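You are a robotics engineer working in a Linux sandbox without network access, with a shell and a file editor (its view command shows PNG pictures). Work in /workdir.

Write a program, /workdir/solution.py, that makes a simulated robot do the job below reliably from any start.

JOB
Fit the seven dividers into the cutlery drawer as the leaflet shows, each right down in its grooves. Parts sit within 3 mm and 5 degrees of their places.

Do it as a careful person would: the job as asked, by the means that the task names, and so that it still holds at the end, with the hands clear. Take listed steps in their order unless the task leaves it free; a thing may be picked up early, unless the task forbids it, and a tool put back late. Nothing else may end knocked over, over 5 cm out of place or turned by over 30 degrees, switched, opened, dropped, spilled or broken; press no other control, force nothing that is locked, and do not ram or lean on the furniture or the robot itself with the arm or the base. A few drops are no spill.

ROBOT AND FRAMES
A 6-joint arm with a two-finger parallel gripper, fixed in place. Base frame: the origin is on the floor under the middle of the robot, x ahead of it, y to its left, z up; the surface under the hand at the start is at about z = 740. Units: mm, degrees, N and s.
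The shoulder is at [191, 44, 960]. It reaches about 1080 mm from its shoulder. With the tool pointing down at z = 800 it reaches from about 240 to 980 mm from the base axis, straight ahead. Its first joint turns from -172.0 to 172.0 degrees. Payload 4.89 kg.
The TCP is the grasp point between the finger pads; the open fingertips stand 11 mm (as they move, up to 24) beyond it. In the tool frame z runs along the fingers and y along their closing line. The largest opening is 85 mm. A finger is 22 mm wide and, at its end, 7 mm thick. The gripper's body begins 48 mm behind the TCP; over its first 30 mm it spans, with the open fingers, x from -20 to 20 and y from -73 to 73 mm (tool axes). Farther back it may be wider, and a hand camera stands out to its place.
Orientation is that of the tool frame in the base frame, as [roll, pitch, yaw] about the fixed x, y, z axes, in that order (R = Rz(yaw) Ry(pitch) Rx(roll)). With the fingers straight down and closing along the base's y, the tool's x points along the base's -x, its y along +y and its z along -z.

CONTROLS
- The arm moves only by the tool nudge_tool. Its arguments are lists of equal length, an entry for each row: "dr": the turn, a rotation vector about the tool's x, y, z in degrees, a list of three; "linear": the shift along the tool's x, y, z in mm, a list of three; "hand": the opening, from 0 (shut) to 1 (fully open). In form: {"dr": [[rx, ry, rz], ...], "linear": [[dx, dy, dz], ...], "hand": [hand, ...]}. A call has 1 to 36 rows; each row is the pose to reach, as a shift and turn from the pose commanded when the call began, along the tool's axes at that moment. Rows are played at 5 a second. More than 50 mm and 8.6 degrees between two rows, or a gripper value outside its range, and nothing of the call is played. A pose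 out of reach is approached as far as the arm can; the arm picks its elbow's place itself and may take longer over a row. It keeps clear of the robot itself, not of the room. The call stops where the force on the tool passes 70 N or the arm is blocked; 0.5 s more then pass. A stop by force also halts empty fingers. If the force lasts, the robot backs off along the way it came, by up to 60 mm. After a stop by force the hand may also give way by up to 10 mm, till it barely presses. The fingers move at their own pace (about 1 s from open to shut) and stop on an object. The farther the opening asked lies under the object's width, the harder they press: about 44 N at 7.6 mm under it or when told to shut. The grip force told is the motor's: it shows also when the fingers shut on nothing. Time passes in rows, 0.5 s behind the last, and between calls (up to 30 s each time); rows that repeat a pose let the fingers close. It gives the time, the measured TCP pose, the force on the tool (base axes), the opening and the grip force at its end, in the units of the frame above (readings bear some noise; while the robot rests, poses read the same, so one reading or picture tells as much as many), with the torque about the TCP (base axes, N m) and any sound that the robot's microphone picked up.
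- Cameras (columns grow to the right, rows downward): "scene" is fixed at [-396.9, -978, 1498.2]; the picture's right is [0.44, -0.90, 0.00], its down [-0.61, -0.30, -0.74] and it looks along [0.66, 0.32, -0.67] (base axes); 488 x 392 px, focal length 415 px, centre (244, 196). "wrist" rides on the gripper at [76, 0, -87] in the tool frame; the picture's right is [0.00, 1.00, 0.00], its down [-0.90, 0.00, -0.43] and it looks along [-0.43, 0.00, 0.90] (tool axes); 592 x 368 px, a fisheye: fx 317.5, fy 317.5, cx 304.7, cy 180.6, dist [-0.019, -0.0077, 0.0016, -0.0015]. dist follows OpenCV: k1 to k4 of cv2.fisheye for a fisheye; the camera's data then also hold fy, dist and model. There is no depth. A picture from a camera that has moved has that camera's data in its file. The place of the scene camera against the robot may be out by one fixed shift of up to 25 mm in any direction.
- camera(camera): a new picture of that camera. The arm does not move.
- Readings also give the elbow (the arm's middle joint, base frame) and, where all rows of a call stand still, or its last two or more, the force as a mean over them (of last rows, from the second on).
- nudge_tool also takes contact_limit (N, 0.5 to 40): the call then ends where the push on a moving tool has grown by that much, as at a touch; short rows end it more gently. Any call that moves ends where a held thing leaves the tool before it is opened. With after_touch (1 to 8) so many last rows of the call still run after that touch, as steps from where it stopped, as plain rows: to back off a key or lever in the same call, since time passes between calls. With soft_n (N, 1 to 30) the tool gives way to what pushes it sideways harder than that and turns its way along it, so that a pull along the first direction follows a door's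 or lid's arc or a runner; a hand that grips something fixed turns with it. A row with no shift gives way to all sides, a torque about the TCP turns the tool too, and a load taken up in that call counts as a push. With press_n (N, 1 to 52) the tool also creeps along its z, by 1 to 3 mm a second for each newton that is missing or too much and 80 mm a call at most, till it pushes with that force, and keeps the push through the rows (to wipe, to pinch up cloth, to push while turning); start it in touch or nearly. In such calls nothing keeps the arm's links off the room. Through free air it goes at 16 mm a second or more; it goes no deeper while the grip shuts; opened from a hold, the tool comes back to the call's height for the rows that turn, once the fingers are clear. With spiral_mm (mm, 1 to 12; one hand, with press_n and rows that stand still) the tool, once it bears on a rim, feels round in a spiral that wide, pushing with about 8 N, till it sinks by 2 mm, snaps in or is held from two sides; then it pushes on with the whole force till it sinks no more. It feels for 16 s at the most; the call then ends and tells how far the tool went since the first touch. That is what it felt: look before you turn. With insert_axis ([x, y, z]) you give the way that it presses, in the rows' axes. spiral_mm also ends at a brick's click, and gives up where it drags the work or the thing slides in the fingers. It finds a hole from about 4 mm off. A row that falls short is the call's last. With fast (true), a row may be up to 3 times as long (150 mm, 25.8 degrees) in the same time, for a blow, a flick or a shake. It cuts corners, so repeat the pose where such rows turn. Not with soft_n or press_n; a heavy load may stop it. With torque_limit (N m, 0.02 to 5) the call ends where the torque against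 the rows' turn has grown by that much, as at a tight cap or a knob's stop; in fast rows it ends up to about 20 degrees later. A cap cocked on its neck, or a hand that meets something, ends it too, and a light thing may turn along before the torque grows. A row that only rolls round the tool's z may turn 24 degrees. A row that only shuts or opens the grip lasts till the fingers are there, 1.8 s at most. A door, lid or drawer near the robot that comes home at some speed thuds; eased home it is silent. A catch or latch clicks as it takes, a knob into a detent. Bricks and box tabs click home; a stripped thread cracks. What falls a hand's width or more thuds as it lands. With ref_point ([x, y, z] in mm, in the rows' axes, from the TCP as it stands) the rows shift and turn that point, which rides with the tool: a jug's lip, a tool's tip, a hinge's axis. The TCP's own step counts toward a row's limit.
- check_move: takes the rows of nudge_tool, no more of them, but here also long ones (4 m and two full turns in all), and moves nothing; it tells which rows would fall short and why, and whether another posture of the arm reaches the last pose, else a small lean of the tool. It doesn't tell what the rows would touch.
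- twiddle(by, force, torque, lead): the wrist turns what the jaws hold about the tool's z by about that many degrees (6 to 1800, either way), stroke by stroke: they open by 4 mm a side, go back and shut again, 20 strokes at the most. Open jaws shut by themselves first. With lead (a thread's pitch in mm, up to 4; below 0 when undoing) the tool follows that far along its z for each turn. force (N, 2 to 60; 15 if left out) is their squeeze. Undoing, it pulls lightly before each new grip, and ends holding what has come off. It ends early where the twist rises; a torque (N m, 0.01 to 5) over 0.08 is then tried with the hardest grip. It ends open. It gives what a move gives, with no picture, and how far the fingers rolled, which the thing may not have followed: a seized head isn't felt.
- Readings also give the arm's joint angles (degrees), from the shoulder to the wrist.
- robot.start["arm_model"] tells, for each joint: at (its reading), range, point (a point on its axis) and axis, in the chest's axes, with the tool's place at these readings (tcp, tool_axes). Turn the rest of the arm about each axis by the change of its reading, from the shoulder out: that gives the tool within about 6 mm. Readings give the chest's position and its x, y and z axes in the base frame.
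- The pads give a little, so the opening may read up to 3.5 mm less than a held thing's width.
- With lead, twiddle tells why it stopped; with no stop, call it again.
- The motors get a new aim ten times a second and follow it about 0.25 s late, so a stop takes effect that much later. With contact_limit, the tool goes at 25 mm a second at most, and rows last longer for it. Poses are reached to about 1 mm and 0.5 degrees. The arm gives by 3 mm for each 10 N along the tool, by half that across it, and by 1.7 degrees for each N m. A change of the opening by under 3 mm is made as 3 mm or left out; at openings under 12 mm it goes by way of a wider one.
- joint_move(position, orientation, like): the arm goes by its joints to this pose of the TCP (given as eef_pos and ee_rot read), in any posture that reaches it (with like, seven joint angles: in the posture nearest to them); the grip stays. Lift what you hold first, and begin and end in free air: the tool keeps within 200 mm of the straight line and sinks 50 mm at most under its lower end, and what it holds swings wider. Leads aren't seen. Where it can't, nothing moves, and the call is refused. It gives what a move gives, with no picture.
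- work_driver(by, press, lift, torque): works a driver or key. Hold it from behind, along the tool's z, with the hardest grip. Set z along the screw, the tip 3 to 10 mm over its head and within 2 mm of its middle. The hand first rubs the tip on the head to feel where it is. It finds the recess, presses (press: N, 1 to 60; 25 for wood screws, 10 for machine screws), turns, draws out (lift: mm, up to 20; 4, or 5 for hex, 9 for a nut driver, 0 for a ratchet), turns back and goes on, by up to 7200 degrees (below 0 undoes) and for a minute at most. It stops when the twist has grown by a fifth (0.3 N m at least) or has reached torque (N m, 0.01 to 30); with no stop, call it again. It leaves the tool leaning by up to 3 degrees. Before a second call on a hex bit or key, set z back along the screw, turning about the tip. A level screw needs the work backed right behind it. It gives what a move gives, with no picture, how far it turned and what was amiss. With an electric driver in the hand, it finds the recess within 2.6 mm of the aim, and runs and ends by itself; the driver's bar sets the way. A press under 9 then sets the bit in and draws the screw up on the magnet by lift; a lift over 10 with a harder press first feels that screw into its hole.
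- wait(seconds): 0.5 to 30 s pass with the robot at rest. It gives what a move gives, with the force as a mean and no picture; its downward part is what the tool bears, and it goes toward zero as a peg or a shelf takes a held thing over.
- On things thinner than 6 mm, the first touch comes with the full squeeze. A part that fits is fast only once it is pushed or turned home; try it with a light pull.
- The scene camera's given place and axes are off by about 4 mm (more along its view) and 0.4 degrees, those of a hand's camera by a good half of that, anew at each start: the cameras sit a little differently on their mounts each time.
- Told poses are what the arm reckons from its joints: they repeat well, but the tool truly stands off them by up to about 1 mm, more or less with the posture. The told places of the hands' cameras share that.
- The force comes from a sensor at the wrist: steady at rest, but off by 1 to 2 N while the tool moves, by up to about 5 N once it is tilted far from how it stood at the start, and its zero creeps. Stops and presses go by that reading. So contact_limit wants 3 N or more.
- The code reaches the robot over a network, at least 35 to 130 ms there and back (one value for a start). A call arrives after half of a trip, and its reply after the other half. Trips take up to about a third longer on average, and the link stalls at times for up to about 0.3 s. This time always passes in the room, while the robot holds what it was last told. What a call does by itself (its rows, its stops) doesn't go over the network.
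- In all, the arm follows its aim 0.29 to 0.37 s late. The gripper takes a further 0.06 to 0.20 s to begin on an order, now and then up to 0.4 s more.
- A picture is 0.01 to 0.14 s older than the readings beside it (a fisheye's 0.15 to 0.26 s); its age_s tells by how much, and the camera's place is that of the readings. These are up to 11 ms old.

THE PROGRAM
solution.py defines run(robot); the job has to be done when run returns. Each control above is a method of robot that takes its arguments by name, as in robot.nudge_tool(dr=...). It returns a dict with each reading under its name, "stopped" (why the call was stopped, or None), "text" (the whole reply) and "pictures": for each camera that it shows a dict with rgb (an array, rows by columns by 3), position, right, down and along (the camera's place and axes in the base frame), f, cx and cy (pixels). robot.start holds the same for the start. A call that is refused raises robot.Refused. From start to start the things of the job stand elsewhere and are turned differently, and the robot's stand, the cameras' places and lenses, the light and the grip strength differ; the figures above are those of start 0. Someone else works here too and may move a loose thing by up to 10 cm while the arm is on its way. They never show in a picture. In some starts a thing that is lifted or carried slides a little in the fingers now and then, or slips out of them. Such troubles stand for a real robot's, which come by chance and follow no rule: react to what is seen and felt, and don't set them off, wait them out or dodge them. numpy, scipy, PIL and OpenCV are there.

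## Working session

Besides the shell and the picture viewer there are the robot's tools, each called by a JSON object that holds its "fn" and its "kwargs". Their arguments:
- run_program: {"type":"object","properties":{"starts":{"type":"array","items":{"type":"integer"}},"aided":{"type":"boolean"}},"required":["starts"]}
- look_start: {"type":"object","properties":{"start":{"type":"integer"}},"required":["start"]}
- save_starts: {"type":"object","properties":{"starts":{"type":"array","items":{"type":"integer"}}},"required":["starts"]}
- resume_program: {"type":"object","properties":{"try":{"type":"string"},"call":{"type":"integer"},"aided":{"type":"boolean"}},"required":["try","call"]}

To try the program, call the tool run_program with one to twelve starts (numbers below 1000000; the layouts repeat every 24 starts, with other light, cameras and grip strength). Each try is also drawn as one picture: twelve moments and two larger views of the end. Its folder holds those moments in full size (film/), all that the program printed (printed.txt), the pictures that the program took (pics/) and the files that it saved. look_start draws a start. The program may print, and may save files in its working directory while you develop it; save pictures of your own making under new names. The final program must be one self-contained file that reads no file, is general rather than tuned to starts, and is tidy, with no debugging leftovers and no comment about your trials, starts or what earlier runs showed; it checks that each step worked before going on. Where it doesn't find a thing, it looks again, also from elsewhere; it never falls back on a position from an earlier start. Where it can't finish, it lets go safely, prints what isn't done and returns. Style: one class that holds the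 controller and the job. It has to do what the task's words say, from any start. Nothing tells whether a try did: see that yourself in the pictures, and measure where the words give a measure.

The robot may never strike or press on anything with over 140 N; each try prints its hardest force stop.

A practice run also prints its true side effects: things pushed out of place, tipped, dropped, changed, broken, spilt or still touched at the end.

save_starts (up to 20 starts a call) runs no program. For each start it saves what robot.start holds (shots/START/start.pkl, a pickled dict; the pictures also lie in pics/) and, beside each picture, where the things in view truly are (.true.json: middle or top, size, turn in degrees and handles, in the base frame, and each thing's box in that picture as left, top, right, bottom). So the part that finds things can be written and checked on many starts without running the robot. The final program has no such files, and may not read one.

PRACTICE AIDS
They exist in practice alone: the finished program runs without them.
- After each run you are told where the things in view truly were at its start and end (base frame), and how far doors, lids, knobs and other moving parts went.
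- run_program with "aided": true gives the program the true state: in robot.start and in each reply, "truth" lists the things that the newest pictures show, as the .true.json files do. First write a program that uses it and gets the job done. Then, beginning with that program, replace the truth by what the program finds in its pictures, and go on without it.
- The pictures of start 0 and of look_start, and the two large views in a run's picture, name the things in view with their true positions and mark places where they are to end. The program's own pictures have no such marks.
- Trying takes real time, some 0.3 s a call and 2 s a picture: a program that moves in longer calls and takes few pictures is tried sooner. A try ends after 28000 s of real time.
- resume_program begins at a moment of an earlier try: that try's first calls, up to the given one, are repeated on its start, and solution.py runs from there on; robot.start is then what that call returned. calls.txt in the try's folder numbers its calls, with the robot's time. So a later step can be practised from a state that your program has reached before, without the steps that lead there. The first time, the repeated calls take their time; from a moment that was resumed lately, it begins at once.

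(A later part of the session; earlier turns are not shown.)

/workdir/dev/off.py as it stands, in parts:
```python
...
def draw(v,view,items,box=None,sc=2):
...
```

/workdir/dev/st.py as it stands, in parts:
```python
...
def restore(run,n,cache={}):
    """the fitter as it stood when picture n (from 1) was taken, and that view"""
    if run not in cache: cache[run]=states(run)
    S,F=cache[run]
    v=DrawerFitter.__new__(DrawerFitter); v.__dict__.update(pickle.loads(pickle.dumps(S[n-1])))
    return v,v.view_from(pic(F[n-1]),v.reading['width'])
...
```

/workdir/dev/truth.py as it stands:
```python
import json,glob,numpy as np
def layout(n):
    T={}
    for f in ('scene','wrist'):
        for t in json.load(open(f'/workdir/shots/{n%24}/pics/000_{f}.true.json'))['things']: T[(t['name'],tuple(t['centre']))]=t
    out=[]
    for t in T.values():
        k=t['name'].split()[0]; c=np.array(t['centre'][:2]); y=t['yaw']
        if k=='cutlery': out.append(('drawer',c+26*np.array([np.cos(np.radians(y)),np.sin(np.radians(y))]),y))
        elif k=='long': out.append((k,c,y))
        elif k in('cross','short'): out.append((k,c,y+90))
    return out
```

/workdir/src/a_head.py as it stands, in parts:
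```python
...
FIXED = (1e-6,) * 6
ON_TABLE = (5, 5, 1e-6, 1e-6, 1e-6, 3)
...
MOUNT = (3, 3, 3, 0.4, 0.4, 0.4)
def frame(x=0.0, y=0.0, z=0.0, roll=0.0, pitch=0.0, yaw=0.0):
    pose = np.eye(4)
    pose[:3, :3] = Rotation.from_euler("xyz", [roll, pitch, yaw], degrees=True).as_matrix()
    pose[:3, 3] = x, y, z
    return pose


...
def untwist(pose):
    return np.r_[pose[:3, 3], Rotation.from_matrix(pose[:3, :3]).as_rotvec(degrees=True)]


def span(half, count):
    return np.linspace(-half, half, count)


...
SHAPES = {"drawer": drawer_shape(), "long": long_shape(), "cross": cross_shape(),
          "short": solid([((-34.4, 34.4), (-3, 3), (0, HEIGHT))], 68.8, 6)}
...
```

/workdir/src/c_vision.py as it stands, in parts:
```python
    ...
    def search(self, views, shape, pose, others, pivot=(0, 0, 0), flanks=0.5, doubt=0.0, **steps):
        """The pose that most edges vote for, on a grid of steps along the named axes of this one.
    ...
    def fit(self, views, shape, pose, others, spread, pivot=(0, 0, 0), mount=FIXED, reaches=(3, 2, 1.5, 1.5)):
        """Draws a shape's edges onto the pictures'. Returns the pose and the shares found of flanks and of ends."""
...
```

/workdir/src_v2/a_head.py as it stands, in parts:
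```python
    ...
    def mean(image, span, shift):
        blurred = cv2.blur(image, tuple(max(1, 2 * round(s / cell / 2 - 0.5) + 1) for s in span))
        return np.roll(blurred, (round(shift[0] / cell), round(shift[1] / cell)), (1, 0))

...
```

```bash
cd /workdir
python3 dev/sum.py 025 | cut -c1-700; echo; grep -v "^  off\|^  pic" runs/025_start143/log.txt | cut -c1-200 | head -30
```

```text
136: cal0.86 |L w47 w43 w38 |L w45 |C held@31(0.81 0.89 x-0.0 z-0.0 p-2.6) |S |S held@45(0.76 0.85 x0.1 z-3.6 p-0.1) w45 |S |S held@59(0.82 0.85 x0.6 z-2.5 p-0.1) held@60(0.66 0.62 x0.7 z1.4 p-0.1) s5.6 |F
137: cal0.87 |L |L held@24(0.79 0.9 x0.5 z-6.7 p-1.1) |C held@31(0.79 0.56 x0.6 z-0.0 p-3.1) held@32(0.82 0.89 x-0.6 z0.0 p-3.2) s2.0 |S held@36(0.77 0.38 x-0.0 z-0.0 p0.0) held@37(0.79 0.85 x0.0 z-20.0 p-0.8) <TAKE FAILED True True> <PUT BACK> <STOP stopped in row 14: the force on the tool changed by as > w45 |S chk@51 [0.89 0.47] [-0.3 -0.3 1.6 -0.3 -0.4 2.1] |S chk@58 [0.91 0.71] [0. 0.4 1.8 0. 0.5 1.6] |S held@60(0.82 0.38 x-0.4 z-0.1 p-0.0) held@61(0.78 0.54 x0.5 z-19.8 p-1.2) <TAKE FAILED True True> <PUT BACK> <STOP stopped in row 14: the force on the tool changed by as > off@64 |F chk@74 [0.92 0.55] [-0.4 0.1 0. -0.4 0.3 1.8] chk@78 [0.93 0.53] [ 0.2 -0. 1.5 0.2 -0.2 2. ]
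138: cal0.66 |L w45 |L w45+ w41 |C |S w45 |S |S w45 w43 |S |F
139: cal0.93 |L w45 w43 w41 sh(0.9 1.8) |L held@23(0.91 0.65 x-0.0 z-21.1 p-0.1) <TAKE FAILED True True> <PUT BACK> <STOP stopped in row 14: the force on the tool changed by as > w45+ w43+ w41+ w38 w32 w26 w23 w20++ w14++ <INSERT FAILED> held@29(0.63 0.77 x1.0 z-0.1 p7.1) w45 w43+ w41+ w38+ w26 w23 w20++ w14++ <INSERT FAILED> held@31(0.71 0.69 x0.5 z0.5 p7.1) w41 w38 w26 w23 w20++ w14++ <INSERT FAILED> <PUT BACK> <STOP stopped in row 13: the force on the tool changed by as > <AGAIN> off@32 off@35 off@36 off@38 off@39 cal0.91 chk@47 [0.14 0.08] [ 0. 0.3 -0.1 0. -0.1 -0.9] <RECOVER long 0.68 [ 575. -681.  765.] [309. -33.  25.]> held@57(0.83 0.84 x0.1 z-6.1 p-1.1) w45 |C <STOP stopped in row 1
140: cal0.88 |L w45 |L w45 |C held@32(0.85 0.67 x-0.6 z0.1 p2.1) w47 w45+ |S w45 |S w47 |S w43 |S w45 |F
141: cal0.88 |L w45 w38 |L held@22(0.64 0.53 x1.4 z0.1 p0.0) w45 w43 sh(0.5 -2.0) |C held@32(0.87 0.44 x0.6 z-4.0 p-3.6) w43 s-3.0 |S held@36(0.61 0.92 x-1.7 z0.0 p-0.0) w45 |S w43 |S w43 chk@55 [0.83 0.71] [-0.5 0.5 2.2 -0.5 0.5 2.2] |S held@57(0.66 0.62 x-2.0 z-0.1 p-0.0) w47 w45 |F chk@64 [0.88 0.75] [-1.1 -0.6 0.7 -1.1 -0.3 2.4]
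142: cal0.83 |L w45+ w43 |L held@24(0.81 0.88 x0.0 z-2.0 p2.5) w45 |C w45 w43+ |S drawer(1.2 1.9 0.1) w45+ |S held@43(0.56 0.62 x-1.6 z-0.1 p-0.0) held@45(0.77 0.85 x0.0 z-2.2 p-0.0) w45 chk@48 [0.79 0.47] [-0.4 -0.9 1.5 -0.4 -0.5 1.8] |S w43 |S |F
143: cal0.44 cal0.39 cal0.31 cal0.35
144: cal0.84 |L held@16(0.84 0.84 x0.6 z-20.4 p-0.2) <TAKE FAILED True True> <PUT BACK> <STOP stopped in row 15: the force on the tool changed by as > w43 |L held@27(0.77 0.85 x-0.1 z-1.8 p0.2) |C held@33(0.91 0.89 x0.6 z0.0 p-2.3) s4.9 |S |S |S |S <STOP stopped in row 6: the held thing left the tool; the com> <AGAIN> cal0.87 chk@76 [0.18 0.82] [-0.7 0. 2.3 -0.7 0. 2.9] <RECOVER short 0.61 [ 627. -382.  768.] [-360.   47.   28.]> w41 |F
145: cal0.93 |L w45 w43 |L w43+ w41+ w38 sh(-0.5 -2.1) |C w45 |S held@36(0.57 0.69 x-1.9 z0.0 p-0.0) w43 w41 |S held@43(0.69 0.62 x-1.9 z-0.0 p-0.0) |S w45 w43 |S held@57(0.69 0.69 x-1.7 z-0.1 p-0.0) w47 w45 <STOP stopped in row 6: the held thing left the tool; the com> <INSERT FAILED> <AGAIN> cal0.95 |F
146: cal0.87 |L w45 |L w45 w43 |C |S <STOP stopped in row 7: the held thing left the tool; the com> <AGAIN> cal0.87 chk@52 [0.08 0.53] [-0.7 0.3 0.7 -0.7 0.3 1.2] <RECOVER short 0.4 [ 481. -261.  747.] [-300. -138.    7.]> <STOP stopped in row 4: the force on the tool changed by as m> <STOP stopped in row 4: the force on the tool changed by as m> <STOP stopped in row 11: the force on the tool changed by as > <STOP stopped in row 19: the force on the tool changed by as > <STOP stopped in row 19: the force on the tool changed by as > held@72(0.53 0.23 x-1.9 z-0.0 p0.0) held@73(0.45 0.46 x-0.6 z-21.9 p0.1) <TAKE FAILED True True> <PUT BACK> w45 |S w45 |S held@92(0.77 0.62 x0.0 z-1.6 p0.1) w43 |
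147: cal0.92 |L held@17(0.82 0.71 x-0.1 z-1.8 p3.4) w45 <STOP stopped in row 4: the held thing left the tool; the com> <INSERT FAILED> <AGAIN> cal0.90 chk@33 [0.91 0.75] [ 1.1 0.6 -0.7 1.1 0. 1.8] |L held@37(0.68 0.67 x-0.1 z-1.0 p2.0) w45+ |C |S held@51(0.76 0.92 x0.0 z-5.3 p-0.4) |S |S held@66(0.94 0.92 x-0.0 z-5.3 p0.8) |S w43 |F

  measure drawer [0.42 0.47]
  candidate drawer 0.62 [ 261. -529.] -133
calibrated [ 1.58  1.18 -0.37  0.09 -0.14 -0.04] [ 253.1 -532.   740. ] [0.46 0.48 0.5  0.58 0.44 0.49]
  measure drawer [0.44 0.53]
  candidate drawer 0.63 [ 258. -530.] -132
calibrated [-2.01 -0.13 -1.76 -0.14  0.36  0.36] [ 256.9 -535.9  740. ] [0.54 0.53 0.43 0.39 0.49 0.52]
  measure drawer [0.45 0.44]
  candidate drawer 0.71 [ 256. -530.] 48
calibrated [-1.18  0.35 -1.75 -0.03  0.23  0.41] [ 257.  -535.9  740. ] [0.58 0.53 0.52 0.31 0.48 0.53]
  measure drawer [0.46 0.45]
  candidate drawer 0.65 [ 257. -530.] 48
calibrated [ 0.46 -0.76 -0.79 -0.19 -0.05  0.12] [ 257.5 -536.1  740. ] [0.54 0.4  0.42 0.35 0.46 0.56]
```

View /workdir/runs/025_start143/film.png

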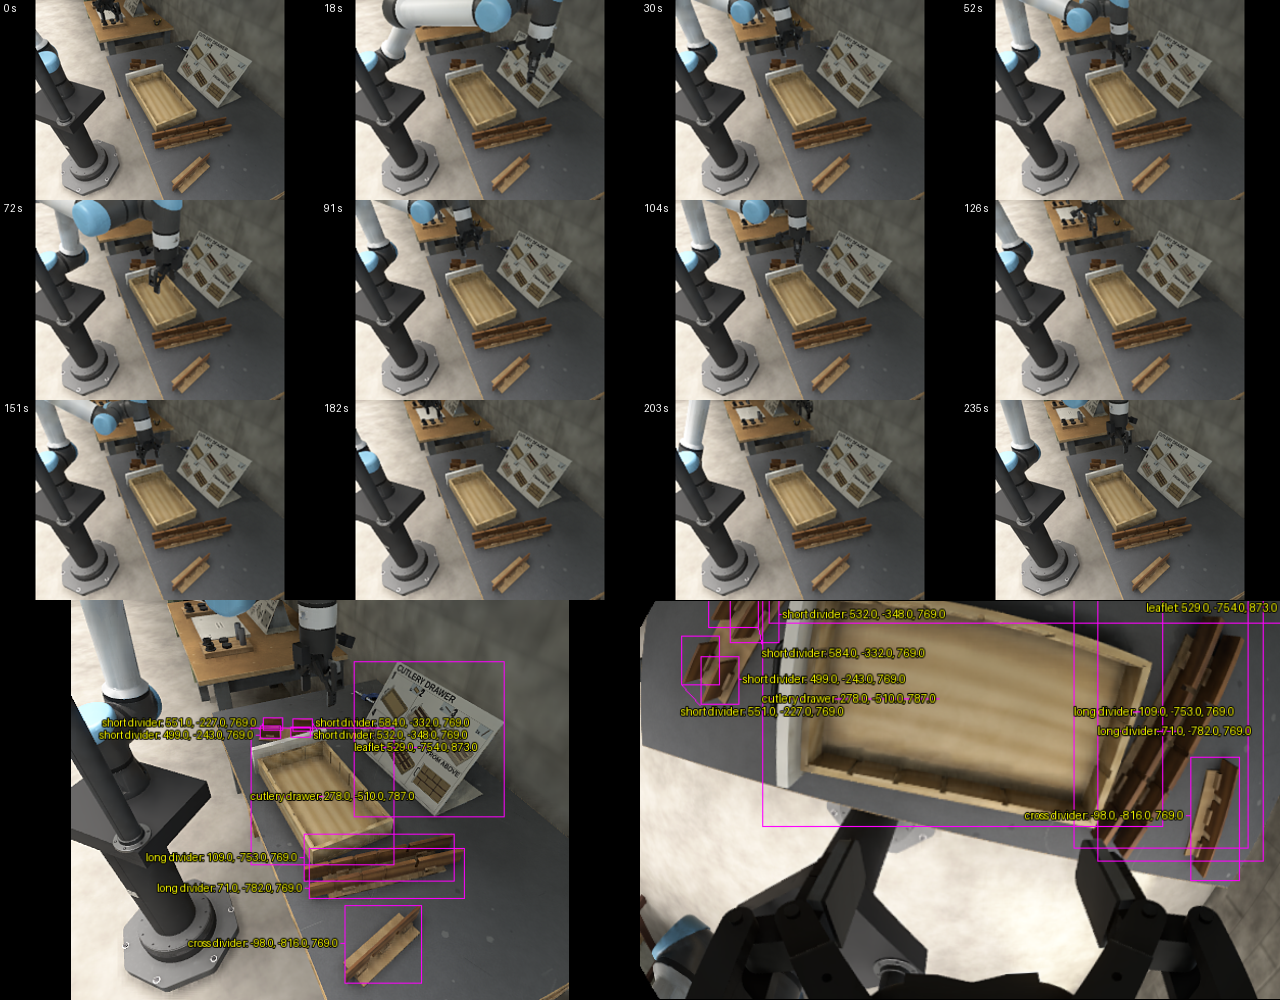

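```bash
cd /workdir && cat dev/st.py dev/off.py dev/t13.py; ls runs/025_start143/pics | head -8; cat runs/025_start143/pics/$(ls runs/025_start143/pics | grep json | sed -n 9p)
```

```text
from off import *
import pickle
def states(run):
    f=open('/workdir/runs/%s/states.pkl'%run,'rb'); out=[]
    while True:
        try: out.append(pickle.load(f))
        except EOFError: break
    files=sorted(glob.glob('/workdir/runs/%s/pics/*_wrist.png'%run),key=lambda f:int(f.split('/')[-1].split('_')[0]))[1:]
    return out,files
def restore(run,n,cache={}):
    """the fitter as it stood when picture n (from 1) was taken, and that view"""
    if run not in cache: cache[run]=states(run)
    S,F=cache[run]
    v=DrawerFitter.__new__(DrawerFitter); v.__dict__.update(pickle.loads(pickle.dumps(S[n-1])))
    return v,v.view_from(pic(F[n-1]),v.reading['width'])
def items(v,view):
    it=[(SHAPES['drawer'],v.drawer)]+v.others(view if v.held else None)
    return it
import sys,glob,json,time; sys.path.insert(0,'/workdir/dev')
import numpy as np, cv2
from truth import layout
sys.path.insert(0,'/workdir'); import solution; from solution import *
solution.LOG=lambda *a:None
def pic(f):
    c=json.load(open(f[:-4]+'.json')); c['rgb']=cv2.imread(f)[:,:,::-1].copy(); return c
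def mk():
    solution.DUMP=lambda *a:None
    v=DrawerFitter.__new__(DrawerFitter); v.mount_error=np.eye(4); v.seated=[]; v.held=None; v.cast=np.zeros(2)
    m=np.eye(4); a=np.array([-0.4286,0,0.9035]); r=np.array([0,1.,0]); m[:3,:3]=np.c_[r,np.cross(a,r),a]; m[:3,3]=[76,0,-86.6]; v.told_mount=m
    return v
def draw(v,view,items,box=None,sc=2):
    im=cv2.resize(view.lens["rgb"][:,:,::-1].copy(),None,fx=sc,fy=sc,interpolation=cv2.INTER_CUBIC)
    cam=view.told@v.mount_error
    for i,(shape,pose) in enumerate(items):
        seen=np.ones(len(shape.points),bool)
        for b,w in [(view.fingers,view.tool)]+[(s.boxes,p) for s,p in items]:
            seen[seen]=~hidden(apply(inv(w)@pose,shape.skin[seen]),apply(inv(w),cam[:3,3]),b)
        for u in project(view.lens,apply(inv(cam)@pose,shape.points[seen])):
            cv2.circle(im,tuple(int(round(x)) for x in (u+.5)*sc-.5),1,[(0,0,255),(0,255,0),(255,255,0),(255,0,255)][i%4],-1)
    if box: im=im[box[1]*sc:box[3]*sc,box[0]*sc:box[2]*sc]
    return im
np.set_printoptions(suppress=True,precision=2,linewidth=170)
# offline survey + calibration on stored pictures
from st import *
import sys
for run in sys.argv[1:]:
    n=int(run.split('start')[1])
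    v,_=restore(run,7); v.wood=None; v.drawer=None; v.surveys=0; v.mount_error=np.eye(4)
    it=iter([restore(run,k)[1] for k in range(1,14)])
    v.look=lambda: next(it); v.travel=lambda *a: True
    class R: start={'pictures':{'scene':json.load(open('/workdir/runs/%s/pics/000_scene.json'%run))}}
    v.robot=R
    sc=[]
    solution.LOG=lambda *a: sc.append(a[2]) if a[0]=='  candidate' else None
    t0=time.time(); ok=v.survey()
    T=layout(n); o='%s %s wood %.2f'%(run[-2:],ok,v.wood)
    for k,p in [('drawer',v.drawer)]+v.loose:
        t=min([t for t in T if t[0]==k],key=lambda t:norm(t[1]-p[:2,3]))
        per=360 if k in('drawer','long') else 180
        o+=' %s%.0f/%.0f'%(k[0],norm(t[1]-p[:2,3]),(heading(p[:,0])-t[2]+per/2)%per-per/2)
    print(o,len(v.loose),np.array(sc),round(time.time()-t0))
000_scene.json
000_scene.png
000_wrist.json
000_wrist.png
002_wrist.json
002_wrist.png
005_wrist.json
005_wrist.png
{"position": [542.5, -396.2, 1176.9], "right": [0.6383, 0.7699, -0.0024], "down": [0.6961, -0.5758, 0.4288], "along": [0.3288, -0.2754, -0.9033], "f": 317.5, "cx": 304.7, "cy": 180.6, "fy": 317.5, "dist": [-0.019, -0.0077, 0.0016, -0.0015], "model": "fisheye", "age_s": 0.226}
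```

```bash
cd /workdir/dev && cat > t30.py <<'E'
from st import *
run=sys.argv[1]
v,_=restore(run,7); v.mount_error=np.eye(4)
views=[restore(run,k)[1] for k in range(8,14)]
pose=frame(260.6,-529.3,740,yaw=-132)
ims=[draw(v,w,[(SHAPES['drawer'],pose)],sc=1) for w in views]
cv2.imwrite('/tmp/a.png',np.vstack([np.hstack(ims[i:i+2]) for i in (0,2,4)]))
E
python3 t30.py 025_start143; python3 -c "
from truth import layout
print(layout(143)[0])"; grep -h "calibrated\|candidate drawer\|measure drawer" ../runs/020_start119/log.txt | head -3;  grep -h -m1 "calibrated" ../runs/02[015]_*/log.txt | cut -c1-150
```

```text
('drawer', array([ 260.60260423, -529.32176546]), -132.0)
  measure drawer [0.45 0.58]
  candidate drawer 0.79 [ 261. -531.] -132
calibrated [ 1.25 -0.58 -4.77 -0.07  0.02 -0.19] [ 262.2 -529.   740. ] [0.92 0.94 0.93 0.95 0.96 0.95]
calibrated [ 1.36  0.39 -1.12  0.11  0.29 -0.09] [ 287.4 -564.8  740. ] [0.9  0.91 0.9  0.91 0.94 0.94]
calibrated [-0.01  0.1   0.47  0.12  0.06 -0.24] [ 337.4 -557.1  740. ] [0.87 0.94 0.93 0.93 0.9  0.95]
calibrated [ 0.07  0.9   0.65 -0.16  0.11 -0.15] [ 618.4 -373.3  740. ] [0.83 0.9  0.88 0.88 0.88 0.89]
calibrated [ 2.09 -1.48 -0.67  0.12  0.05  0.48] [ 326.6 -612.2  740. ] [0.85 0.87 0.89 0.87 0.87 0.91]
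calibrated [ 0.04  3.12  4.5  -0.05 -0.04  0.11] [ 337.4 -552.1  740. ] [0.9  0.92 0.94 0.92 0.94 0.92]
calibrated [ 0.69  0.57 -1.46  0.06 -0.   -0.18] [ 293.2 -676.3  740. ] [0.88 0.93 0.94 0.92 0.93 0.95]
calibrated [ 1.25 -0.58 -4.77 -0.07  0.02 -0.19] [ 262.2 -529.   740. ] [0.92 0.94 0.93 0.95 0.96 0.95]
calibrated [ 1.08  1.23  4.11 -0.21  0.2   0.03] [ 354.9 -621.   740. ] [0.87 0.89 0.86 0.87 0.9  0.93]
calibrated [-0.47  0.17  0.19  0.19 -0.06 -0.13] [ 237.  -681.1  740. ] [0.92 0.92 0.93 0.93 0.95 0.95]
calibrated [-0.86  2.75 -1.3  -0.24  0.25 -0.05] [ 323.  -550.8  740. ] [0.91 0.9  0.92 0.9  0.88 0.94]
calibrated [ 1.18  0.6  -0.63 -0.23  0.14  0.13] [ 389.1 -687.5  740. ] [0.91 0.94 0.91 0.9  0.95 0.95]
calibrated [ 2.48  2.31 -1.52 -0.24 -0.15 -0.17] [ 266.  -539.8  740. ] [0.92 0.96 0.95 0.89 0.91 0.93]
calibrated [ 1.17  1.31  4.08 -0.19  0.17  0.05] [ 354.9 -621.   740. ] [0.86 0.88 0.88 0.9  0.89 0.92]
calibrated [-0.41  0.7   3.84 -0.3   0.    0.  ] [ 385.  -592.7  740. ] [0.9  0.92 0.93 0.88 0.94 0.94]
calibrated [ 2.18  1.65  1.61 -0.01 -0.27 -0.12] [ 227.8 -609.2  740. ] [0.9  0.94 0.9  0.92 0.94 0.92]
calibrated [-0.17  1.1  -1.18 -0.01 -0.06 -0.14] [ 263.1 -474.5  740. ] [0.92 0.91 0.93 0.92 0.96 0.95]
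calibrated [ 0.33 -0.63 -1.44  0.3   0.02  0.05] [ 417.3 -656.8  740. ] [0.5  0.44 0.56 0.59 0.47 0.55]
calibrated [ 0.34  0.51 -1.86 -0.17  0.04 -0.5 ] [ 267.7 -691.   740. ] [0.87 0.95 0.91 0.88 0.94 0.94]
calibrated [ 0.38 -0.06 -1.43 -0.26  0.09 -0.37] [ 364.1 -609.   740. ] [0.84 0.86 0.82 0.86 0.83 0.87]
calibrated [ 0.01 -0.22  0.76 -0.05  0.15 -0.22] [ 280.5 -666.7  740. ] [0.87 0.9  0.77 0.9  0.88 0.93]
calibrated [-2.66  1.62 -1.03 -0.43  0.05 -0.07] [ 366.9 -545.7  740. ] [0.91 0.92 0.93 0.92 0.93 0.93]
calibrated [ 0.17  0.94 -6.23  0.05 -0.09  0.28] [ 323.9 -606.6  740. ] [0.89 0.88 0.93 0.92 0.92 0.91]
calibrated [-1.35 -0.91 -1.27 -0.19  0.03 -0.11] [ 218.1 -597.4  740. ] [0.91 0.92 0.91 0.92 0.94 0.96]
calibrated [-1.07  0.24  0.46  0.23  0.21 -0.38] [ 310.5 -673.3  740. ] [0.89 0.91 0.92 0.91 0.92 0.92]
calibrated [ 0.28 -0.57 -1.05  0.12  0.01 -0.06] [ 267.6 -651.4  740. ] [0.89 0.89 0.9  0.86 0.9  0.91]
calibrated [-2.51  2.42 -0.7  -0.11  0.06 -0.11] [ 288.7 -564.3  740. ] [0.87 0.92 0.91 0.91 0.91 0.92]
calibrated [-0.23 -1.16  3.11 -0.12  0.21 -0.28] [ 336.3 -557.4  740. ] [0.9  0.95 0.66 0.9  0.91 0.92]
calibrated [ 0.44  1.73 -2.03  0.01 -0.06 -0.13] [ 618.  -373.6  740. ] [0.94 0.96 0.93 0.95 0.94 0.94]
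calibrated [-0.33 -0.07 -4.2   0.05  0.01 -0.15] [ 328.  -611.8  740. ] [0.88 0.93 0.92 0.91 0.91 0.94]
calibrated [ 1.01  0.71  5.12 -0.02 -0.05  0.23] [ 337.9 -550.   740. ] [0.89 0.88 0.94 0.9  0.92 0.92]
calibrated [-0.79 -2.6   3.19 -0.2   0.02 -0.25] [ 294.3 -676.3  740. ] [0.87 0.92 0.83 0.89 0.93 0.93]
calibrated [ 1.58  1.18 -0.37  0.09 -0.14 -0.04] [ 253.1 -532.   740. ] [0.46 0.48 0.5  0.58 0.44 0.49]
calibrated [ 0.03  2.38  0.24 -0.22 -0.21  0.09] [ 354.5 -621.3  740. ] [0.85 0.89 0.88 0.84 0.94 0.91]
calibrated [ 0.21 -0.74 -2.73 -0.18 -0.02 -0.33] [ 237.2 -680.1  740. ] [0.93 0.96 0.94 0.93 0.96 0.96]
calibrated [ 1.14 -0.57  3.2  -0.12 -0.26 -0.05] [ 322.6 -552.2  740. ] [0.88 0.87 0.92 0.9  0.94 0.92]
calibrated [ 0.83  3.16  0.64 -0.07 -0.02  0.19] [ 389.1 -686.3  740. ] [0.92 0.96 0.93 0.95 0.95 0.96]
```

View /tmp/a.png

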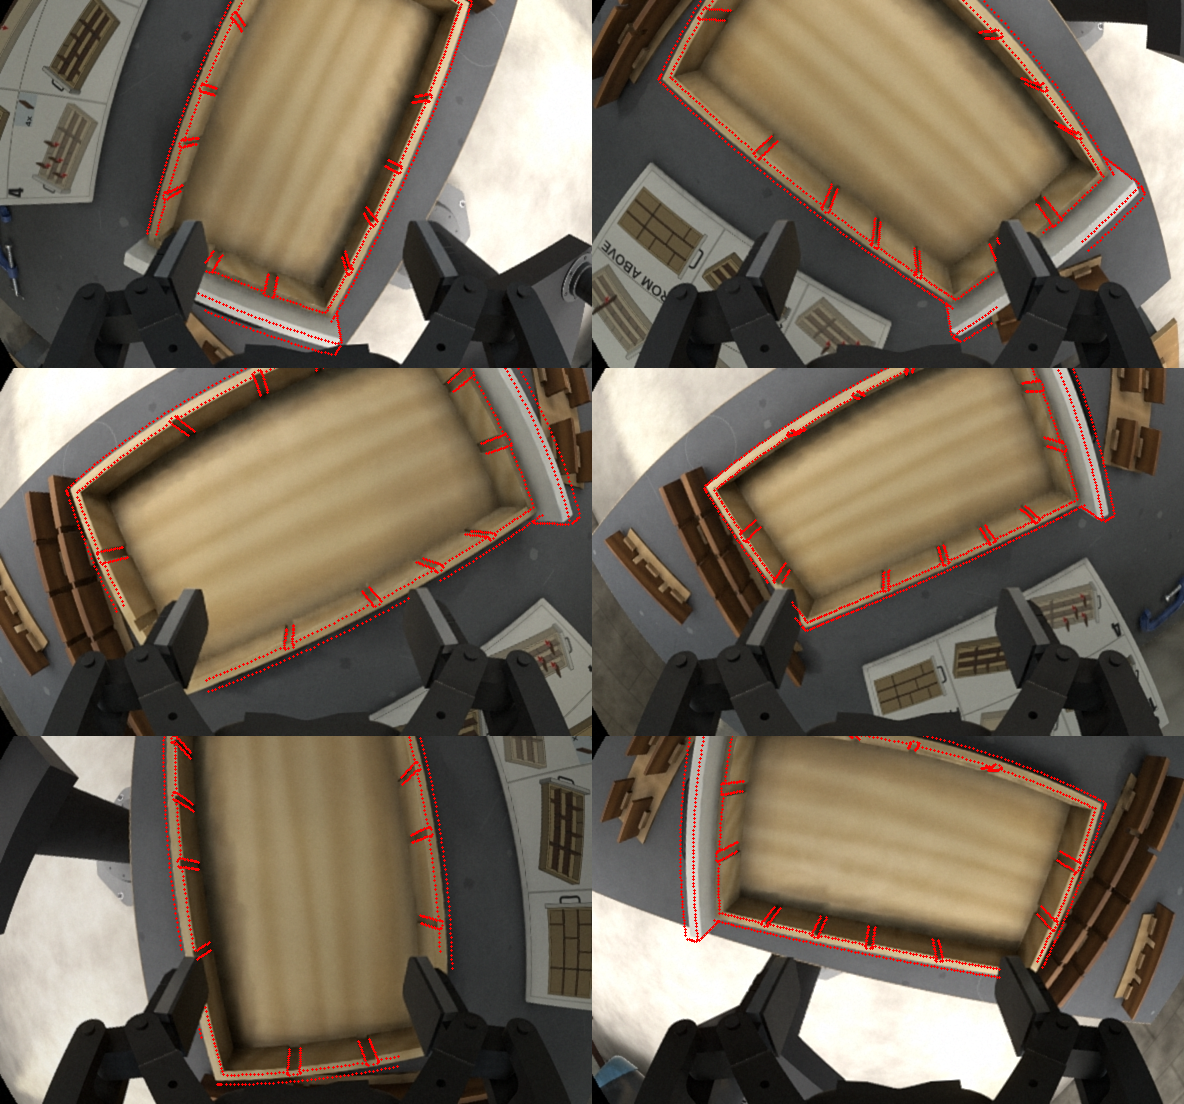

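```bash
cd /workdir/dev && cat > t31.py <<'E'
from st import *
run='025_start143'
v,_=restore(run,7)
views=[restore(run,k)[1] for k in range(8,14)]
shape=SHAPES['drawer']
for z in (-15,-12,-9,-6,-3,0):
    v.mount_error=frame(z=z); pose=frame(260.6,-529.3,740,yaw=-132)
    pose = v.search(views, shape, pose, [], x=span(15, 21), y=span(15, 21), yaw=span(2, 9))
    pose,_=v.fit(views,shape,pose,[],ON_TABLE,mount=MOUNT,reaches=(7,5,3,2,1.5,1.5))
    sh=[v.fit([w], shape, pose, [], FIXED, reaches=(1.5,))[1].mean() for w in views]
    print(z,untwist(v.mount_error),pose[:2,3],np.array(sh))
E
python3 t31.py; grep -h "calibrated" ../runs/021_start124/log.txt ../runs/020_start124/log.txt ../runs/021_start12[5-9]/log.txt ../runs/021_start13*/log.txt 2>/dev/null | grep -B1 -A1 " 0.[45][0-9]* " | cut -c1-150
```

```text
-15 [-0.1   1.62 -8.26 -0.1   0.06  0.34] [ 259.21 -529.81] [0.87 0.91 0.91 0.91 0.93 0.91]
-12 [-0.1   1.62 -8.26 -0.1   0.06  0.34] [ 259.21 -529.81] [0.87 0.91 0.91 0.91 0.93 0.91]
-9 [-0.1   1.62 -8.26 -0.1   0.06  0.34] [ 259.21 -529.81] [0.87 0.91 0.91 0.91 0.93 0.91]
-6 [-0.1   1.62 -8.25 -0.1   0.06  0.34] [ 259.21 -529.81] [0.87 0.91 0.91 0.91 0.93 0.91]
-3 [-0.1   1.62 -8.25 -0.1   0.06  0.34] [ 259.21 -529.81] [0.87 0.91 0.91 0.91 0.93 0.91]
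0 [ 0.49 -0.83 -0.71 -0.23 -0.08  0.25] [ 257.62 -536.06] [0.55 0.38 0.44 0.44 0.51 0.56]
calibrated [-0.17  1.1  -1.18 -0.01 -0.06 -0.14] [ 263.1 -474.5  740. ] [0.92 0.91 0.93 0.92 0.96 0.95]
calibrated [ 0.33 -0.63 -1.44  0.3   0.02  0.05] [ 417.3 -656.8  740. ] [0.5  0.44 0.56 0.59 0.47 0.55]
calibrated [ 0.57 -0.81 -1.27  0.27  0.04 -0.25] [ 424.8 -665.7  740. ] [0.87 0.89 0.94 0.89 0.92 0.93]
calibrated [ 0.34  0.51 -1.86 -0.17  0.04 -0.5 ] [ 267.7 -691.   740. ] [0.87 0.95 0.91 0.88 0.94 0.94]
calibrated [ 0.58  0.31 -1.99 -0.2  -0.01 -0.38] [ 267.8 -690.9  740. ] [0.92 0.96 0.91 0.92 0.94 0.94]
calibrated [ 0.69  0.3  -1.95 -0.19 -0.05 -0.28] [ 267.8 -690.9  740. ] [0.92 0.95 0.91 0.92 0.93 0.94]
calibrated [ 0.4   0.6  -1.95 -0.15  0.04 -0.49] [ 267.9 -691.   740. ] [0.92 0.95 0.9  0.96 0.95 0.93]
calibrated [ 0.29  0.23 -2.04 -0.21  0.03 -0.3 ] [ 267.8 -690.8  740. ] [0.91 0.95 0.91 0.94 0.92 0.94]
calibrated [ 0.47  0.64 -1.97 -0.13 -0.04 -0.23] [ 267.7 -690.9  740. ] [0.9  0.94 0.92 0.93 0.93 0.95]
calibrated [ 0.37  0.38 -1.9  -0.2   0.03 -0.41] [ 267.8 -690.9  740. ] [0.91 0.96 0.91 0.96 0.94 0.95]
--
calibrated [-1.35 -0.91 -1.27 -0.19  0.03 -0.11] [ 218.1 -597.4  740. ] [0.91 0.92 0.91 0.92 0.94 0.96]
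calibrated [-1.07  0.24  0.46  0.23  0.21 -0.38] [ 310.5 -673.3  740. ] [0.89 0.91 0.92 0.91 0.92 0.92]
```

```bash
cd /workdir && awk '/===== long/{n++} n>=2' runs/025_start139/log.txt | grep -v "^  off\|^  pic\|^  measure\|^  candidate" | cut -c1-190 | sed -n 1,150p
```

```text
===== long [  0.   -36.67] 136.4
  held 0.73 0.87 [ 0.2  -0.29 -0.03 -0.    0.    0.06] 9.9
  held 0.91 0.65 [ -0.04   0.2  -21.15   0.    -0.07  -0.05] 9.9
TAKE FAILED True True
PUT BACK
STOP stopped in row 14: the force on the tool changed by as much as was asked; the commanded pose now lies on the row's line, as far along as the tool got 9.9 | grasp_force: 33.6 | joint ang
  held 0.67 0.84 [ 0.18 -0.12 -0.09 -0.   -0.03 -0.06] 9.9
  held 0.71 0.97 [-0.   -0.04 -0.07  0.   -0.13 -0.12] 9.9
  held 0.67 0.84 [ 0.01 -0.05 -0.14 -0.   -0.16 -0.08] 9.9
  drawer moved [-0.05  0.08  0.17  0.   -0.    0.07]
  held 0.68 0.87 [ 0.01 -0.08 -0.04  0.   -0.07 -0.11] 9.9
  drawer moved [-0.26  0.02 -0.07 -0.   -0.   -0.03]
     51 0 F [-0.3 -0.3  0.4] T [ 0.   -0.07  0.  ] at [ 0.4 -1.1 51. ]
     49 0 F [-0.1 -0.5  0.5] T [ 0.04 -0.06 -0.01] at [ 0.4 -1.1 49.1]
     47 0 F [-0.1 -0.4  0.4] T [ 0.   -0.02  0.  ] at [ 0.4 -0.8 46.6]
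     45 0 F [-0.5 -0.5  3.5] T [-0.06 -0.03 -0.03] at [ 0.4 -0.8 46.4]
     45 1.0 F [0.4 0.5 3.9] T [ 0.   -0.07 -0.1 ] at [ 0.1 -0.2 46.4]
     45 1.8 F [-0.2 -0.4  0.7] T [-0.03  0.04 -0.01] at [-0.1 -0.9 44.8]
     43 0 F [ 0.6 -0.2  3.1] T [-0.03  0.26 -0.08] at [-0.3 -0.7 43.7]
     43 1.0 F [ 0.6 -0.2  1.5] T [-0.06  0.22 -0.14] at [-0.1 -0.2 43.3]
     43 1.8 F [ 0.3 -0.6  0.8] T [-0.01  0.11 -0.11] at [-0.5 -0.9 43. ]
     41 0 F [ 0.1 -1.1  1.6] T [ 0.    0.21 -0.12] at [-0.3 -0.5 41.3]
     41 1.0 F [-0.  -0.3  1.2] T [-0.01  0.1  -0.14] at [ 0.3 -0.5 41. ]
     41 1.8 F [ 0.  -0.6 -0.1] T [-0.05  0.04 -0.05] at [-0.4 -0.7 40.9]
     38 0 F [ 0.6 -0.2  2.1] T [-0.1   0.36 -0.11] at [-1.  -0.9 38.6]
     38 1.0 F [-0.4 -0.4  0.7] T [-0.05  0.13 -0.1 ] at [ 0.1 -0.7 38. ]
     32 0 F [-0.1 -0.2  2.8] T [ 0.01  0.4  -0.09] at [-0.5 -1.1 32.9]
     32 1.0 F [-0.  -0.8  1. ] T [-0.    0.1  -0.18] at [-0.4 -0.6 32.5]
     26 0 F [-1.  -0.5  4.1] T [-0.03  0.41 -0.14] at [-1.  -0.7 26.9]
     26 1.0 F [-2.9 -1.6  1.8] T [-0.13  0.18 -0.11] at [-1.1 -1.2 25.8]
     23 0 F [-0.7  0.3  3.3] T [-0.07  0.35 -0.07] at [-1.7 -1.  24.5]
     23 1.0 F [-0.2  0.4  1. ] T [-0.11  0.09 -0.04] at [-1.6 -1.7 23.2]
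     20 0 F [-0.4 -0.8  5.9] T [-0.08  0.2  -0.05] at [-1.8 -1.8 22.4]
     20 1.0 F [-0.9 -0.9  6.2] T [-0.08  0.19 -0.02] at [-1.8 -1.7 22.3]
     20 1.8 F [-2.7  0.3  5.9] T [-0.01  0.08 -0.13] at [-1.6 -1.1 22.3]
     20 2.6 F [0.9 1.1 5.5] T [-0.03  0.07 -0.11] at [-1.6 -0.5 22.2]
     14 0 F [-1.7 -1.2 18.9] T [-0.07  0.18 -0.09] at [-1.6 -0.6 22.2]
     14 1.0 F [-2.1 -1.2 18.8] T [-0.08  0.12 -0.1 ] at [-1.7 -0.5 22.2]
     14 1.8 F [ 0.1  0.5 17.7] T [-0.12  0.06 -0.11] at [-1.5 -0.6 22.1]
     14 2.6 F [ 0.1 -0.8 18.2] T [-0.13  0.08 -0.03] at [-1.6 -1.5 22. ]
INSERT FAILED
  held 0.63 0.77 [ 1.02  0.21 -0.06  0.01  7.06  0.16] 9.9
  drawer moved [ 0.21 -0.05 -0.02 -0.    0.    0.06]
  held 0.72 0.71 [-0.09 -0.06  0.28 -0.    0.35 -0.03] 9.9
  drawer moved [-0.21  0.24  0.03  0.    0.    0.04]
     51 0 F [-0.2 -0.2  0.1] T [-0.17  0.02 -0.02] at [ 0.4 -1.1 50.8]
     49 0 F [-0.3 -0.1  0.1] T [-0.17  0.02 -0.02] at [-0.  -1.  48.9]
     47 0 F [-0.3 -0.1  0.1] T [-0.13  0.04 -0.02] at [ 0.1 -1.  46.5]
     45 0 F [ 1.7 -1.7  2.1] T [-0.22  0.16 -0.02] at [ 0.2 -1.1 45.5]
     45 1.0 F [0.1 0.1 0.9] T [-0.1   0.12 -0.1 ] at [ 0.4 -0.9 45.2]
     43 0 F [ 1.1 -0.1  3.2] T [-0.09  0.36 -0.07] at [ 0.3 -0.9 43.9]
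     43 1.0 F [0.2 1.6 1.7] T [-0.17  0.3  -0.12] at [ 0.4 -1.1 43.6]
     43 1.8 F [-0.2  0.6  0.5] T [-0.16  0.13  0.01] at [ 0.6 -0.8 43.3]
     41 0 F [-0.2 -0.5  4.4] T [-0.18  0.24 -0.03] at [ 0.6 -0.9 42.3]
     41 1.0 F [ 0.1 -0.3  4.1] T [-0.17  0.25 -0.06] at [ 0.4 -0.8 41.9]
     41 1.8 F [0.1 0.2 0.6] T [-0.19  0.14 -0.08] at [ 0.8 -0.8 41.1]
     38 0 F [-0.4 -1.1  6.7] T [-0.21  0.27 -0.05] at [ 0.6 -0.7 40.4]
     38 1.0 F [-0.1 -1.2  5. ] T [-0.14  0.34 -0.08] at [ 0.8 -0.7 39.9]
     38 1.8 F [0.2 0.4 0.9] T [-0.16  0.2  -0.1 ] at [ 0.7 -0.7 38.1]
     32 0 F [0.8 0.5 1.9] T [-0.12  0.39 -0.05] at [-0.3 -1.3 32.5]
     26 0 F [-2.9 -0.1  7.5] T [-0.11  0.47 -0.05] at [-0.3 -1.1 28.9]
     26 1.0 F [-2.6  0.1  1.5] T [-0.09  0.31 -0.02] at [-0.7 -1.6 26. ]
     23 0 F [-0.8 -0.   3.9] T [-0.19  0.34 -0.03] at [-1.1 -1.7 24.4]
     23 1.0 F [-2.6  0.5  1.5] T [-0.16  0.15 -0.06] at [-0.9 -1.6 23.3]
     20 0 F [-0.6 -0.6  5.5] T [-0.18  0.38 -0.05] at [-1.4 -1.6 22. ]
     20 1.0 F [-1.  -0.5  6.2] T [-0.16  0.23 -0.08] at [-1.3 -1.  21.9]
     20 1.8 F [0.7 0.9 5.5] T [-0.11  0.08 -0.08] at [-0.8 -0.5 21.9]
     20 2.6 F [-0.6  2.9  3.2] T [-0.05 -0.08 -0.24] at [-0.9  0.3 21.1]
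     14 0 F [-1.3 -0.6 16. ] T [-0.22  0.02 -0.21] at [-1.   0.3 21. ]
     14 1.0 F [-1.2 -0.8 16.3] T [-0.21 -0.01 -0.18] at [-0.9  0.3 21. ]
     14 1.8 F [ 0.7  1.1 15.6] T [-0.15  0.05 -0.18] at [-0.8  0.4 21. ]
     14 2.6 F [-1.  -1.1 16.4] T [-0.19 -0.14 -0.21] at [-0.9  0.4 20.8]
INSERT FAILED
  held 0.71 0.69 [0.48 0.1  0.53 0.   7.08 0.07] 9.9
  drawer moved [ 0.16 -0.15  0.13  0.   -0.   -0.02]
  held 0.72 0.79 [ 0.03 -0.05 -0.01  0.   -0.01  0.06] 9.9
  drawer moved [-0.21 -0.08  0.01  0.    0.    0.06]
     51 0 F [-0.1  0.2  0.2] T [-0.3   0.08 -0.09] at [ 0.3 -0.5 51.2]
     49 0 F [0.2 0.1 0.3] T [-0.24  0.03 -0.06] at [ 0.4 -0.5 49.1]
     47 0 F [0.  0.  0.4] T [-0.25  0.08 -0.07] at [-0.4 -1.2 47.1]
     45 0 F [0.1 0.  0.9] T [-0.22  0.09 -0.06] at [-0.6 -0.9 44.7]
     43 0 F [-0.  -0.1  1. ] T [-0.27  0.21 -0.08] at [-0.6 -1.2 43.8]
     41 0 F [0.7 0.3 2.3] T [-0.25  0.3  -0.05] at [-0.3 -0.8 41.8]
     41 1.0 F [0.1 0.4 0.3] T [-0.27  0.06 -0.08] at [-0.4 -1.  41.2]
     38 0 F [0.2 0.2 1.9] T [-0.3   0.36 -0.08] at [-0.7 -0.8 38.3]
     38 1.0 F [ 0.3 -0.4  1.1] T [-0.25  0.17 -0.06] at [ 0.2 -0.4 37.7]
     32 0 F [ 1.3 -0.2  2.5] T [-0.26  0.48 -0.05] at [ 0.  -0.5 32.4]
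     26 0 F [-0.4 -0.2  3.3] T [-0.27  0.43 -0.06] at [-0.3 -0.5 26.8]
     26 1.0 F [-2.2  1.9  0.9] T [-0.28  0.22 -0.21] at [-0.5 -0.2 25.6]
     23 0 F [-0.2  1.5  3.3] T [-0.2   0.33 -0.19] at [-0.9  0.3 23.8]
     23 1.0 F [ 0.2 -0.1  1.7] T [-0.21  0.22 -0.2 ] at [-0.9  0.7 23.2]
     20 0 F [-0.4 -1.3  8.2] T [-0.28  0.3  -0.2 ] at [-0.9  0.7 23.2]
     20 1.0 F [-0.6 -1.3  8.2] T [-0.27  0.26 -0.2 ] at [-1.   0.6 23.1]
     20 1.8 F [-0.1  2.2  7.3] T [-0.23  0.26 -0.19] at [-1.   0.5 22.8]
     20 2.6 F [0.5 2.1 3.8] T [-0.24  0.02 -0.14] at [-1.1  0.6 20.8]
     14 0 F [-1.4 -1.7 17.1] T [-0.37  0.18 -0.16] at [-1.1  0.5 20.8]
     14 1.0 F [-1.5 -1.9 17.2] T [-0.35  0.18 -0.19] at [-1.   0.6 20.8]
     14 1.8 F [ 0.6  0.2 16.3] T [-0.28  0.13 -0.18] at [-0.9  0.5 20.7]
     14 2.6 F [ 0.5 -0.  16.4] T [-0.31  0.07 -0.2 ] at [-0.9  0.5 20.7]
INSERT FAILED
PUT BACK
STOP stopped in row 13: the force on the tool changed by as much as was asked; the commanded pose now lies on the row's line, as far along as the tool got sp_force: 33.5 | joint angles: [-65
AGAIN
calibrated [ 0.55  1.72 -2.06 -0.01 -0.11 -0.07] [ 618.  -373.8  740. ] [0.93 0.95 0.91 0.95 0.96 0.95]
  check [0.14 0.08] [ 0.   0.3 -0.1  0.  -0.1 -0.9]
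RECOVER long 0.68 [ 575. -681.  765.] [309. -33.  25.]
  drawer 0.96 [ 0.2 -0.4 -0.2  0.  -0.  -0. ]
  located long 0.57 [[0.91, 0.87], [0.8, 0.62], [0.88, 0.82], [0.79, 0.58]] [ 574.9 -678.4  768.8] [-0.  -0.   3.9] coarse [ 573. -679.  765.] [-11.  -0.   4.]
  held 0.77 0.84 [-0.14  0.21  0.04  0.   -0.02  0.06] 9.9
  held 0.85 0.65 [-0.54  0.05  0.38 -0.    0.04 -0.03] 9.9
  held 0.83 0.84 [ 0.14 -0.01 -6.1   0.   -1.1  -0.05] 9.9
  drawer moved [-0.11  0.33  0.27  0.   -0.    0.02]
  held 0.77 0.84 [ 0.06  0.   -0.07 -0.   -0.07 -0.02] 9.9
  drawer moved [-0.11 -0.06 -0.02 -0.   -0.   -0.01]
     51 0 F [-0.  -0.1  0.4] T [-0.11  0.06 -0.01] at [ 0.4  0.1 51.2]
     49 0 F [-0.1  0.   0.4] T [-0.17  0.06 -0.02] at [ 0.5 -0.1 48.8]
     47 0 F [-0.2 -0.1  0.6] T [-0.13  0.08 -0.02] at [ 0.2 -0.  47.5]
     45 0 F [-1.8  0.7  3.6] T [-0.06 -0.1  -0.09] at [ 0.3  0.4 46.3]
     45 1.0 F [ 0.  -0.2  0.1] T [-0.15  0.1  -0.01] at [ 0.   0.5 45.4]
     43 0 F [0.3 0.6 1.2] T [-0.06  0.24 -0.1 ] at [-0.3  0.6 43.5]
     41 0 F [-0.   0.8  0.2] T [-0.1   0.05 -0.05] at [-0.5  0.7 41.1]
     38 0 F [-0.   0.2 -0. ] T [-0.12  0.06 -0.05] at [-0.4  0.7 38.5]
     32 0 F [ 0.4  0.2 -0.3] T [-0.11  0.12 -0.05] at [-0.3  0.9 32.2]
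     26 0 F [-0.  -0.1  0.3] T [-0.15  0.04 -0.03] at [-0.4  1.  26.5]
     23 0 F [ 0.2 -0.1  0.3] T [-0.12  0.08 -0.04] at [-0.2  1.2 23. ]
     20 0 F [0.  0.3 0.2] T [-0.17  0.05 -0.04] at [-0.4  0.8 20.4]
     14 0 F [0.1 0.  0.3] T [-0.1   0.04 -0.04] at [-0.4  0.9 14.4]
  seated 0.3 [ 0.7 -0.   7.6] [0.2 0.5 0. ]
  check [0.94 0.86] [ 0.7 -0.2  0.6  0.7 -0.2  0.5]
===== cross [70.  0.] 599.0
  held 0.82 0.89 [-0.3  -0.2   0.05 -0.    0.04 -0.03] 5.9
  held 0.98 0.89 [-0.03  0.07 -0.01  0.    0.07 -0.13] 5.9
STOP stopped in row 11: the held thing left the tool; the commanded pose is now the measured one ] | ft_torque: [0.13, 0.1, -0.01] | width: 0.0 | grasp_force: 26.0 | joint angles: [-60.0, 38
AGAIN
calibrated [ 0.43  1.86 -2.03  0.02 -0.04 -0.21] [ 618.  -373.9  740. ] [0.94 0.96 0.93 0.97 0.95 0.96]
  check [0.38 0.  ] [-0.3 -0.5 -2.  -0.3 -0.2 -1.2]
  held 0.83 0.89 [ 1.74  0.2  -0.05  0.   -0.04  0.  ] 5.9
STOP stopped in row 6: the held thing left the tool; the commanded pose is now the measured one [0.67, -0.46, -0.09] | ft_torque: [0.14, 0.13, -0.03] | width: 0.0 | grasp_force: 27.4 | joint
TAKE FAILED True False
TAKE FAILED True False
AGAIN
calibrated [-0.04  1.85 -1.97  0.    0.   -0.2 ] [ 617.9 -373.9  740. ] [0.91 0.96 0.91 0.98 0.93 0.96]
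  check [0.31 0.  ] [-0.1  0.1 -1.6 -0.1  0.1 -1.7]
RECOVER cross 0.64 [ 598. -605.  751.] [231. -14.  11.]
  drawer 0.94 [-0.  -0.3 -0.1 -0.  -0.  -0. ]
  located cross 0.77 [[0.8, 0.62], [0.8, 0.62], [0.82, 0.86], [0.82, 0.86]] [ 592.7 -605.   753.7] [ 116.9    0.7 -177.3] coarse [ 596. -605.  750.] [ -56.    1. -178.]
  pinches [14.4 14.8 28.1 28.4 29.9 30.2 39.7 40. ]
STOP stopped in row 9: the force on the tool changed by as much as was asked; the commanded pose now lies on the row's line, as far along as the tool got  54.2 | grasp_force: 0.5 | joint ang
  pinch depth -39.4 [ 2.2  0.9 -1.6]
STOP stopped in row 8: the force on the tool changed by as much as was asked; the commanded pose now lies on the row's line, as far along as the tool got : 54.2 | grasp_force: 0.0 | joint an
```

```bash
cd /workdir
awk '/===== cross/{n++} n>=1' runs/025_start139/log.txt | grep -v "^  off\|^  candidate" | awk '/^  pic/{p=$2;next}{print p": "$0}' | cut -c1-150 | grep -v "measure \(short\|drawer\)" | sed -n 1,42p; cat dev/t12.py; grep -c . runs/025_start139/calls.txt; sed -n 95,104p runs/025_start139/calls.txt | cut -c1-160
```

```text
: ===== cross [70.  0.] 599.0
61:   measure cross [0.91]
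62:   held 0.82 0.89 [-0.3  -0.2   0.05 -0.    0.04 -0.03] 5.9
63:   held 0.98 0.89 [-0.03  0.07 -0.01  0.    0.07 -0.13] 5.9
63: STOP stopped in row 11: the held thing left the tool; the commanded pose is now the measured one ] | ft_torque: [0.13, 0.1, -0.01] | width: 0.0 | 
63: AGAIN
76: calibrated [ 0.43  1.86 -2.03  0.02 -0.04 -0.21] [ 618.  -373.9  740. ] [0.94 0.96 0.93 0.97 0.95 0.96]
76:   measure cross [0.63]
78:   check [0.38 0.  ] [-0.3 -0.5 -2.  -0.3 -0.2 -1.2]
79:   measure cross [0.65]
80:   held 0.83 0.89 [ 1.74  0.2  -0.05  0.   -0.04  0.  ] 5.9
80: STOP stopped in row 6: the held thing left the tool; the commanded pose is now the measured one [0.67, -0.46, -0.09] | ft_torque: [0.14, 0.13, -0.
80: TAKE FAILED True False
81:   measure cross [0.56]
cross: TAKE FAILED True False
82:   measure cross [0.44]
cross: AGAIN
95: calibrated [-0.04  1.85 -1.97  0.    0.   -0.2 ] [ 617.9 -373.9  740. ] [0.91 0.96 0.91 0.98 0.93 0.96]
95:   measure cross [0.49]
97:   check [0.31 0.  ] [-0.1  0.1 -1.6 -0.1  0.1 -1.7]
97: RECOVER cross 0.64 [ 598. -605.  751.] [231. -14.  11.]
103:   drawer 0.94 [-0.  -0.3 -0.1 -0.  -0.  -0. ]
103:   located cross 0.77 [[0.8, 0.62], [0.8, 0.62], [0.82, 0.86], [0.82, 0.86]] [ 592.7 -605.   753.7] [ 116.9    0.7 -177.3] coarse [ 596. -605.  75
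103:   pinches [14.4 14.8 28.1 28.4 29.9 30.2 39.7 40. ]
103: STOP stopped in row 9: the force on the tool changed by as much as was asked; the commanded pose now lies on the row's line, as far along as the 
103:   pinch depth -39.4 [ 2.2  0.9 -1.6]
103: STOP stopped in row 8: the force on the tool changed by as much as was asked; the commanded pose now lies on the row's line, as far along as the 
103:   pinch depth -42.6 [ 2.   0.1 -1.4]
103: STOP stopped in row 5: the force on the tool changed by as much as was asked; the commanded pose now lies on the row's line, as far along as the 
103:   pinch depth -55.6 [ 1.4 -0.6  1.4]
103: STOP stopped in row 5: the force on the tool changed by as much as was asked; the commanded pose now lies on the row's line, as far along as the 
103:   pinch depth -55.6 [ 2.1 -0.9  0.5]
103: AGAIN
116: calibrated [ 0.5   1.66 -2.08 -0.03 -0.11  0.03] [ 617.8 -374.1  740. ] [0.91 0.96 0.95 0.95 0.93 0.95]
116:   measure cross [0.46]
118:   check [0.27 0.36] [ 0.3 -0.5 -1.7  0.3 -0.2 -1.7]
118: RECOVER cross 0.68 [ 597. -606.  748.] [233. -13.   8.]
124:   drawer 0.95 [ 0.   0.2 -0.3  0.   0.  -0. ]
124:   located cross 0.77 [[0.82, 0.63], [0.82, 0.63], [0.84, 0.88], [0.84, 0.88]] [ 592.5 -605.   753.6] [-116.8   -0.9    2.4] coarse [ 597. -604.  
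124:   pinches [14.4 14.8 27.1 27.4 29.9 30.2 39.7 40. ]
124: STOP stopped in row 8: the force on the tool changed by as much as was asked; the commanded pose now lies on the row's line, as far along as the 
124:   pinch depth -43.8 [ 2.2  0.7 -0.6]
from st import *
run=sys.argv[1]
ims=[restore(run,k)[1].lens['rgb'][:,:,::-1] for k in map(int,sys.argv[2:])]
ims=[cv2.resize(i,None,fx=.7,fy=.7,interpolation=cv2.INTER_AREA) for i in ims]
cv2.imwrite('/tmp/a.png',np.vstack([np.hstack(ims[i:i+3]) for i in range(0,len(ims),3)]))
697
95 179.4 s nudge_tool
96 179.5 s camera
97 182.2 s nudge_tool
98 182.3 s camera
99 184.6 s nudge_tool
100 186.3 s nudge_tool
101 187.9 s nudge_tool
102 189.6 s nudge_tool
103 192.9 s nudge_tool
104 196.2 s nudge_tool
```

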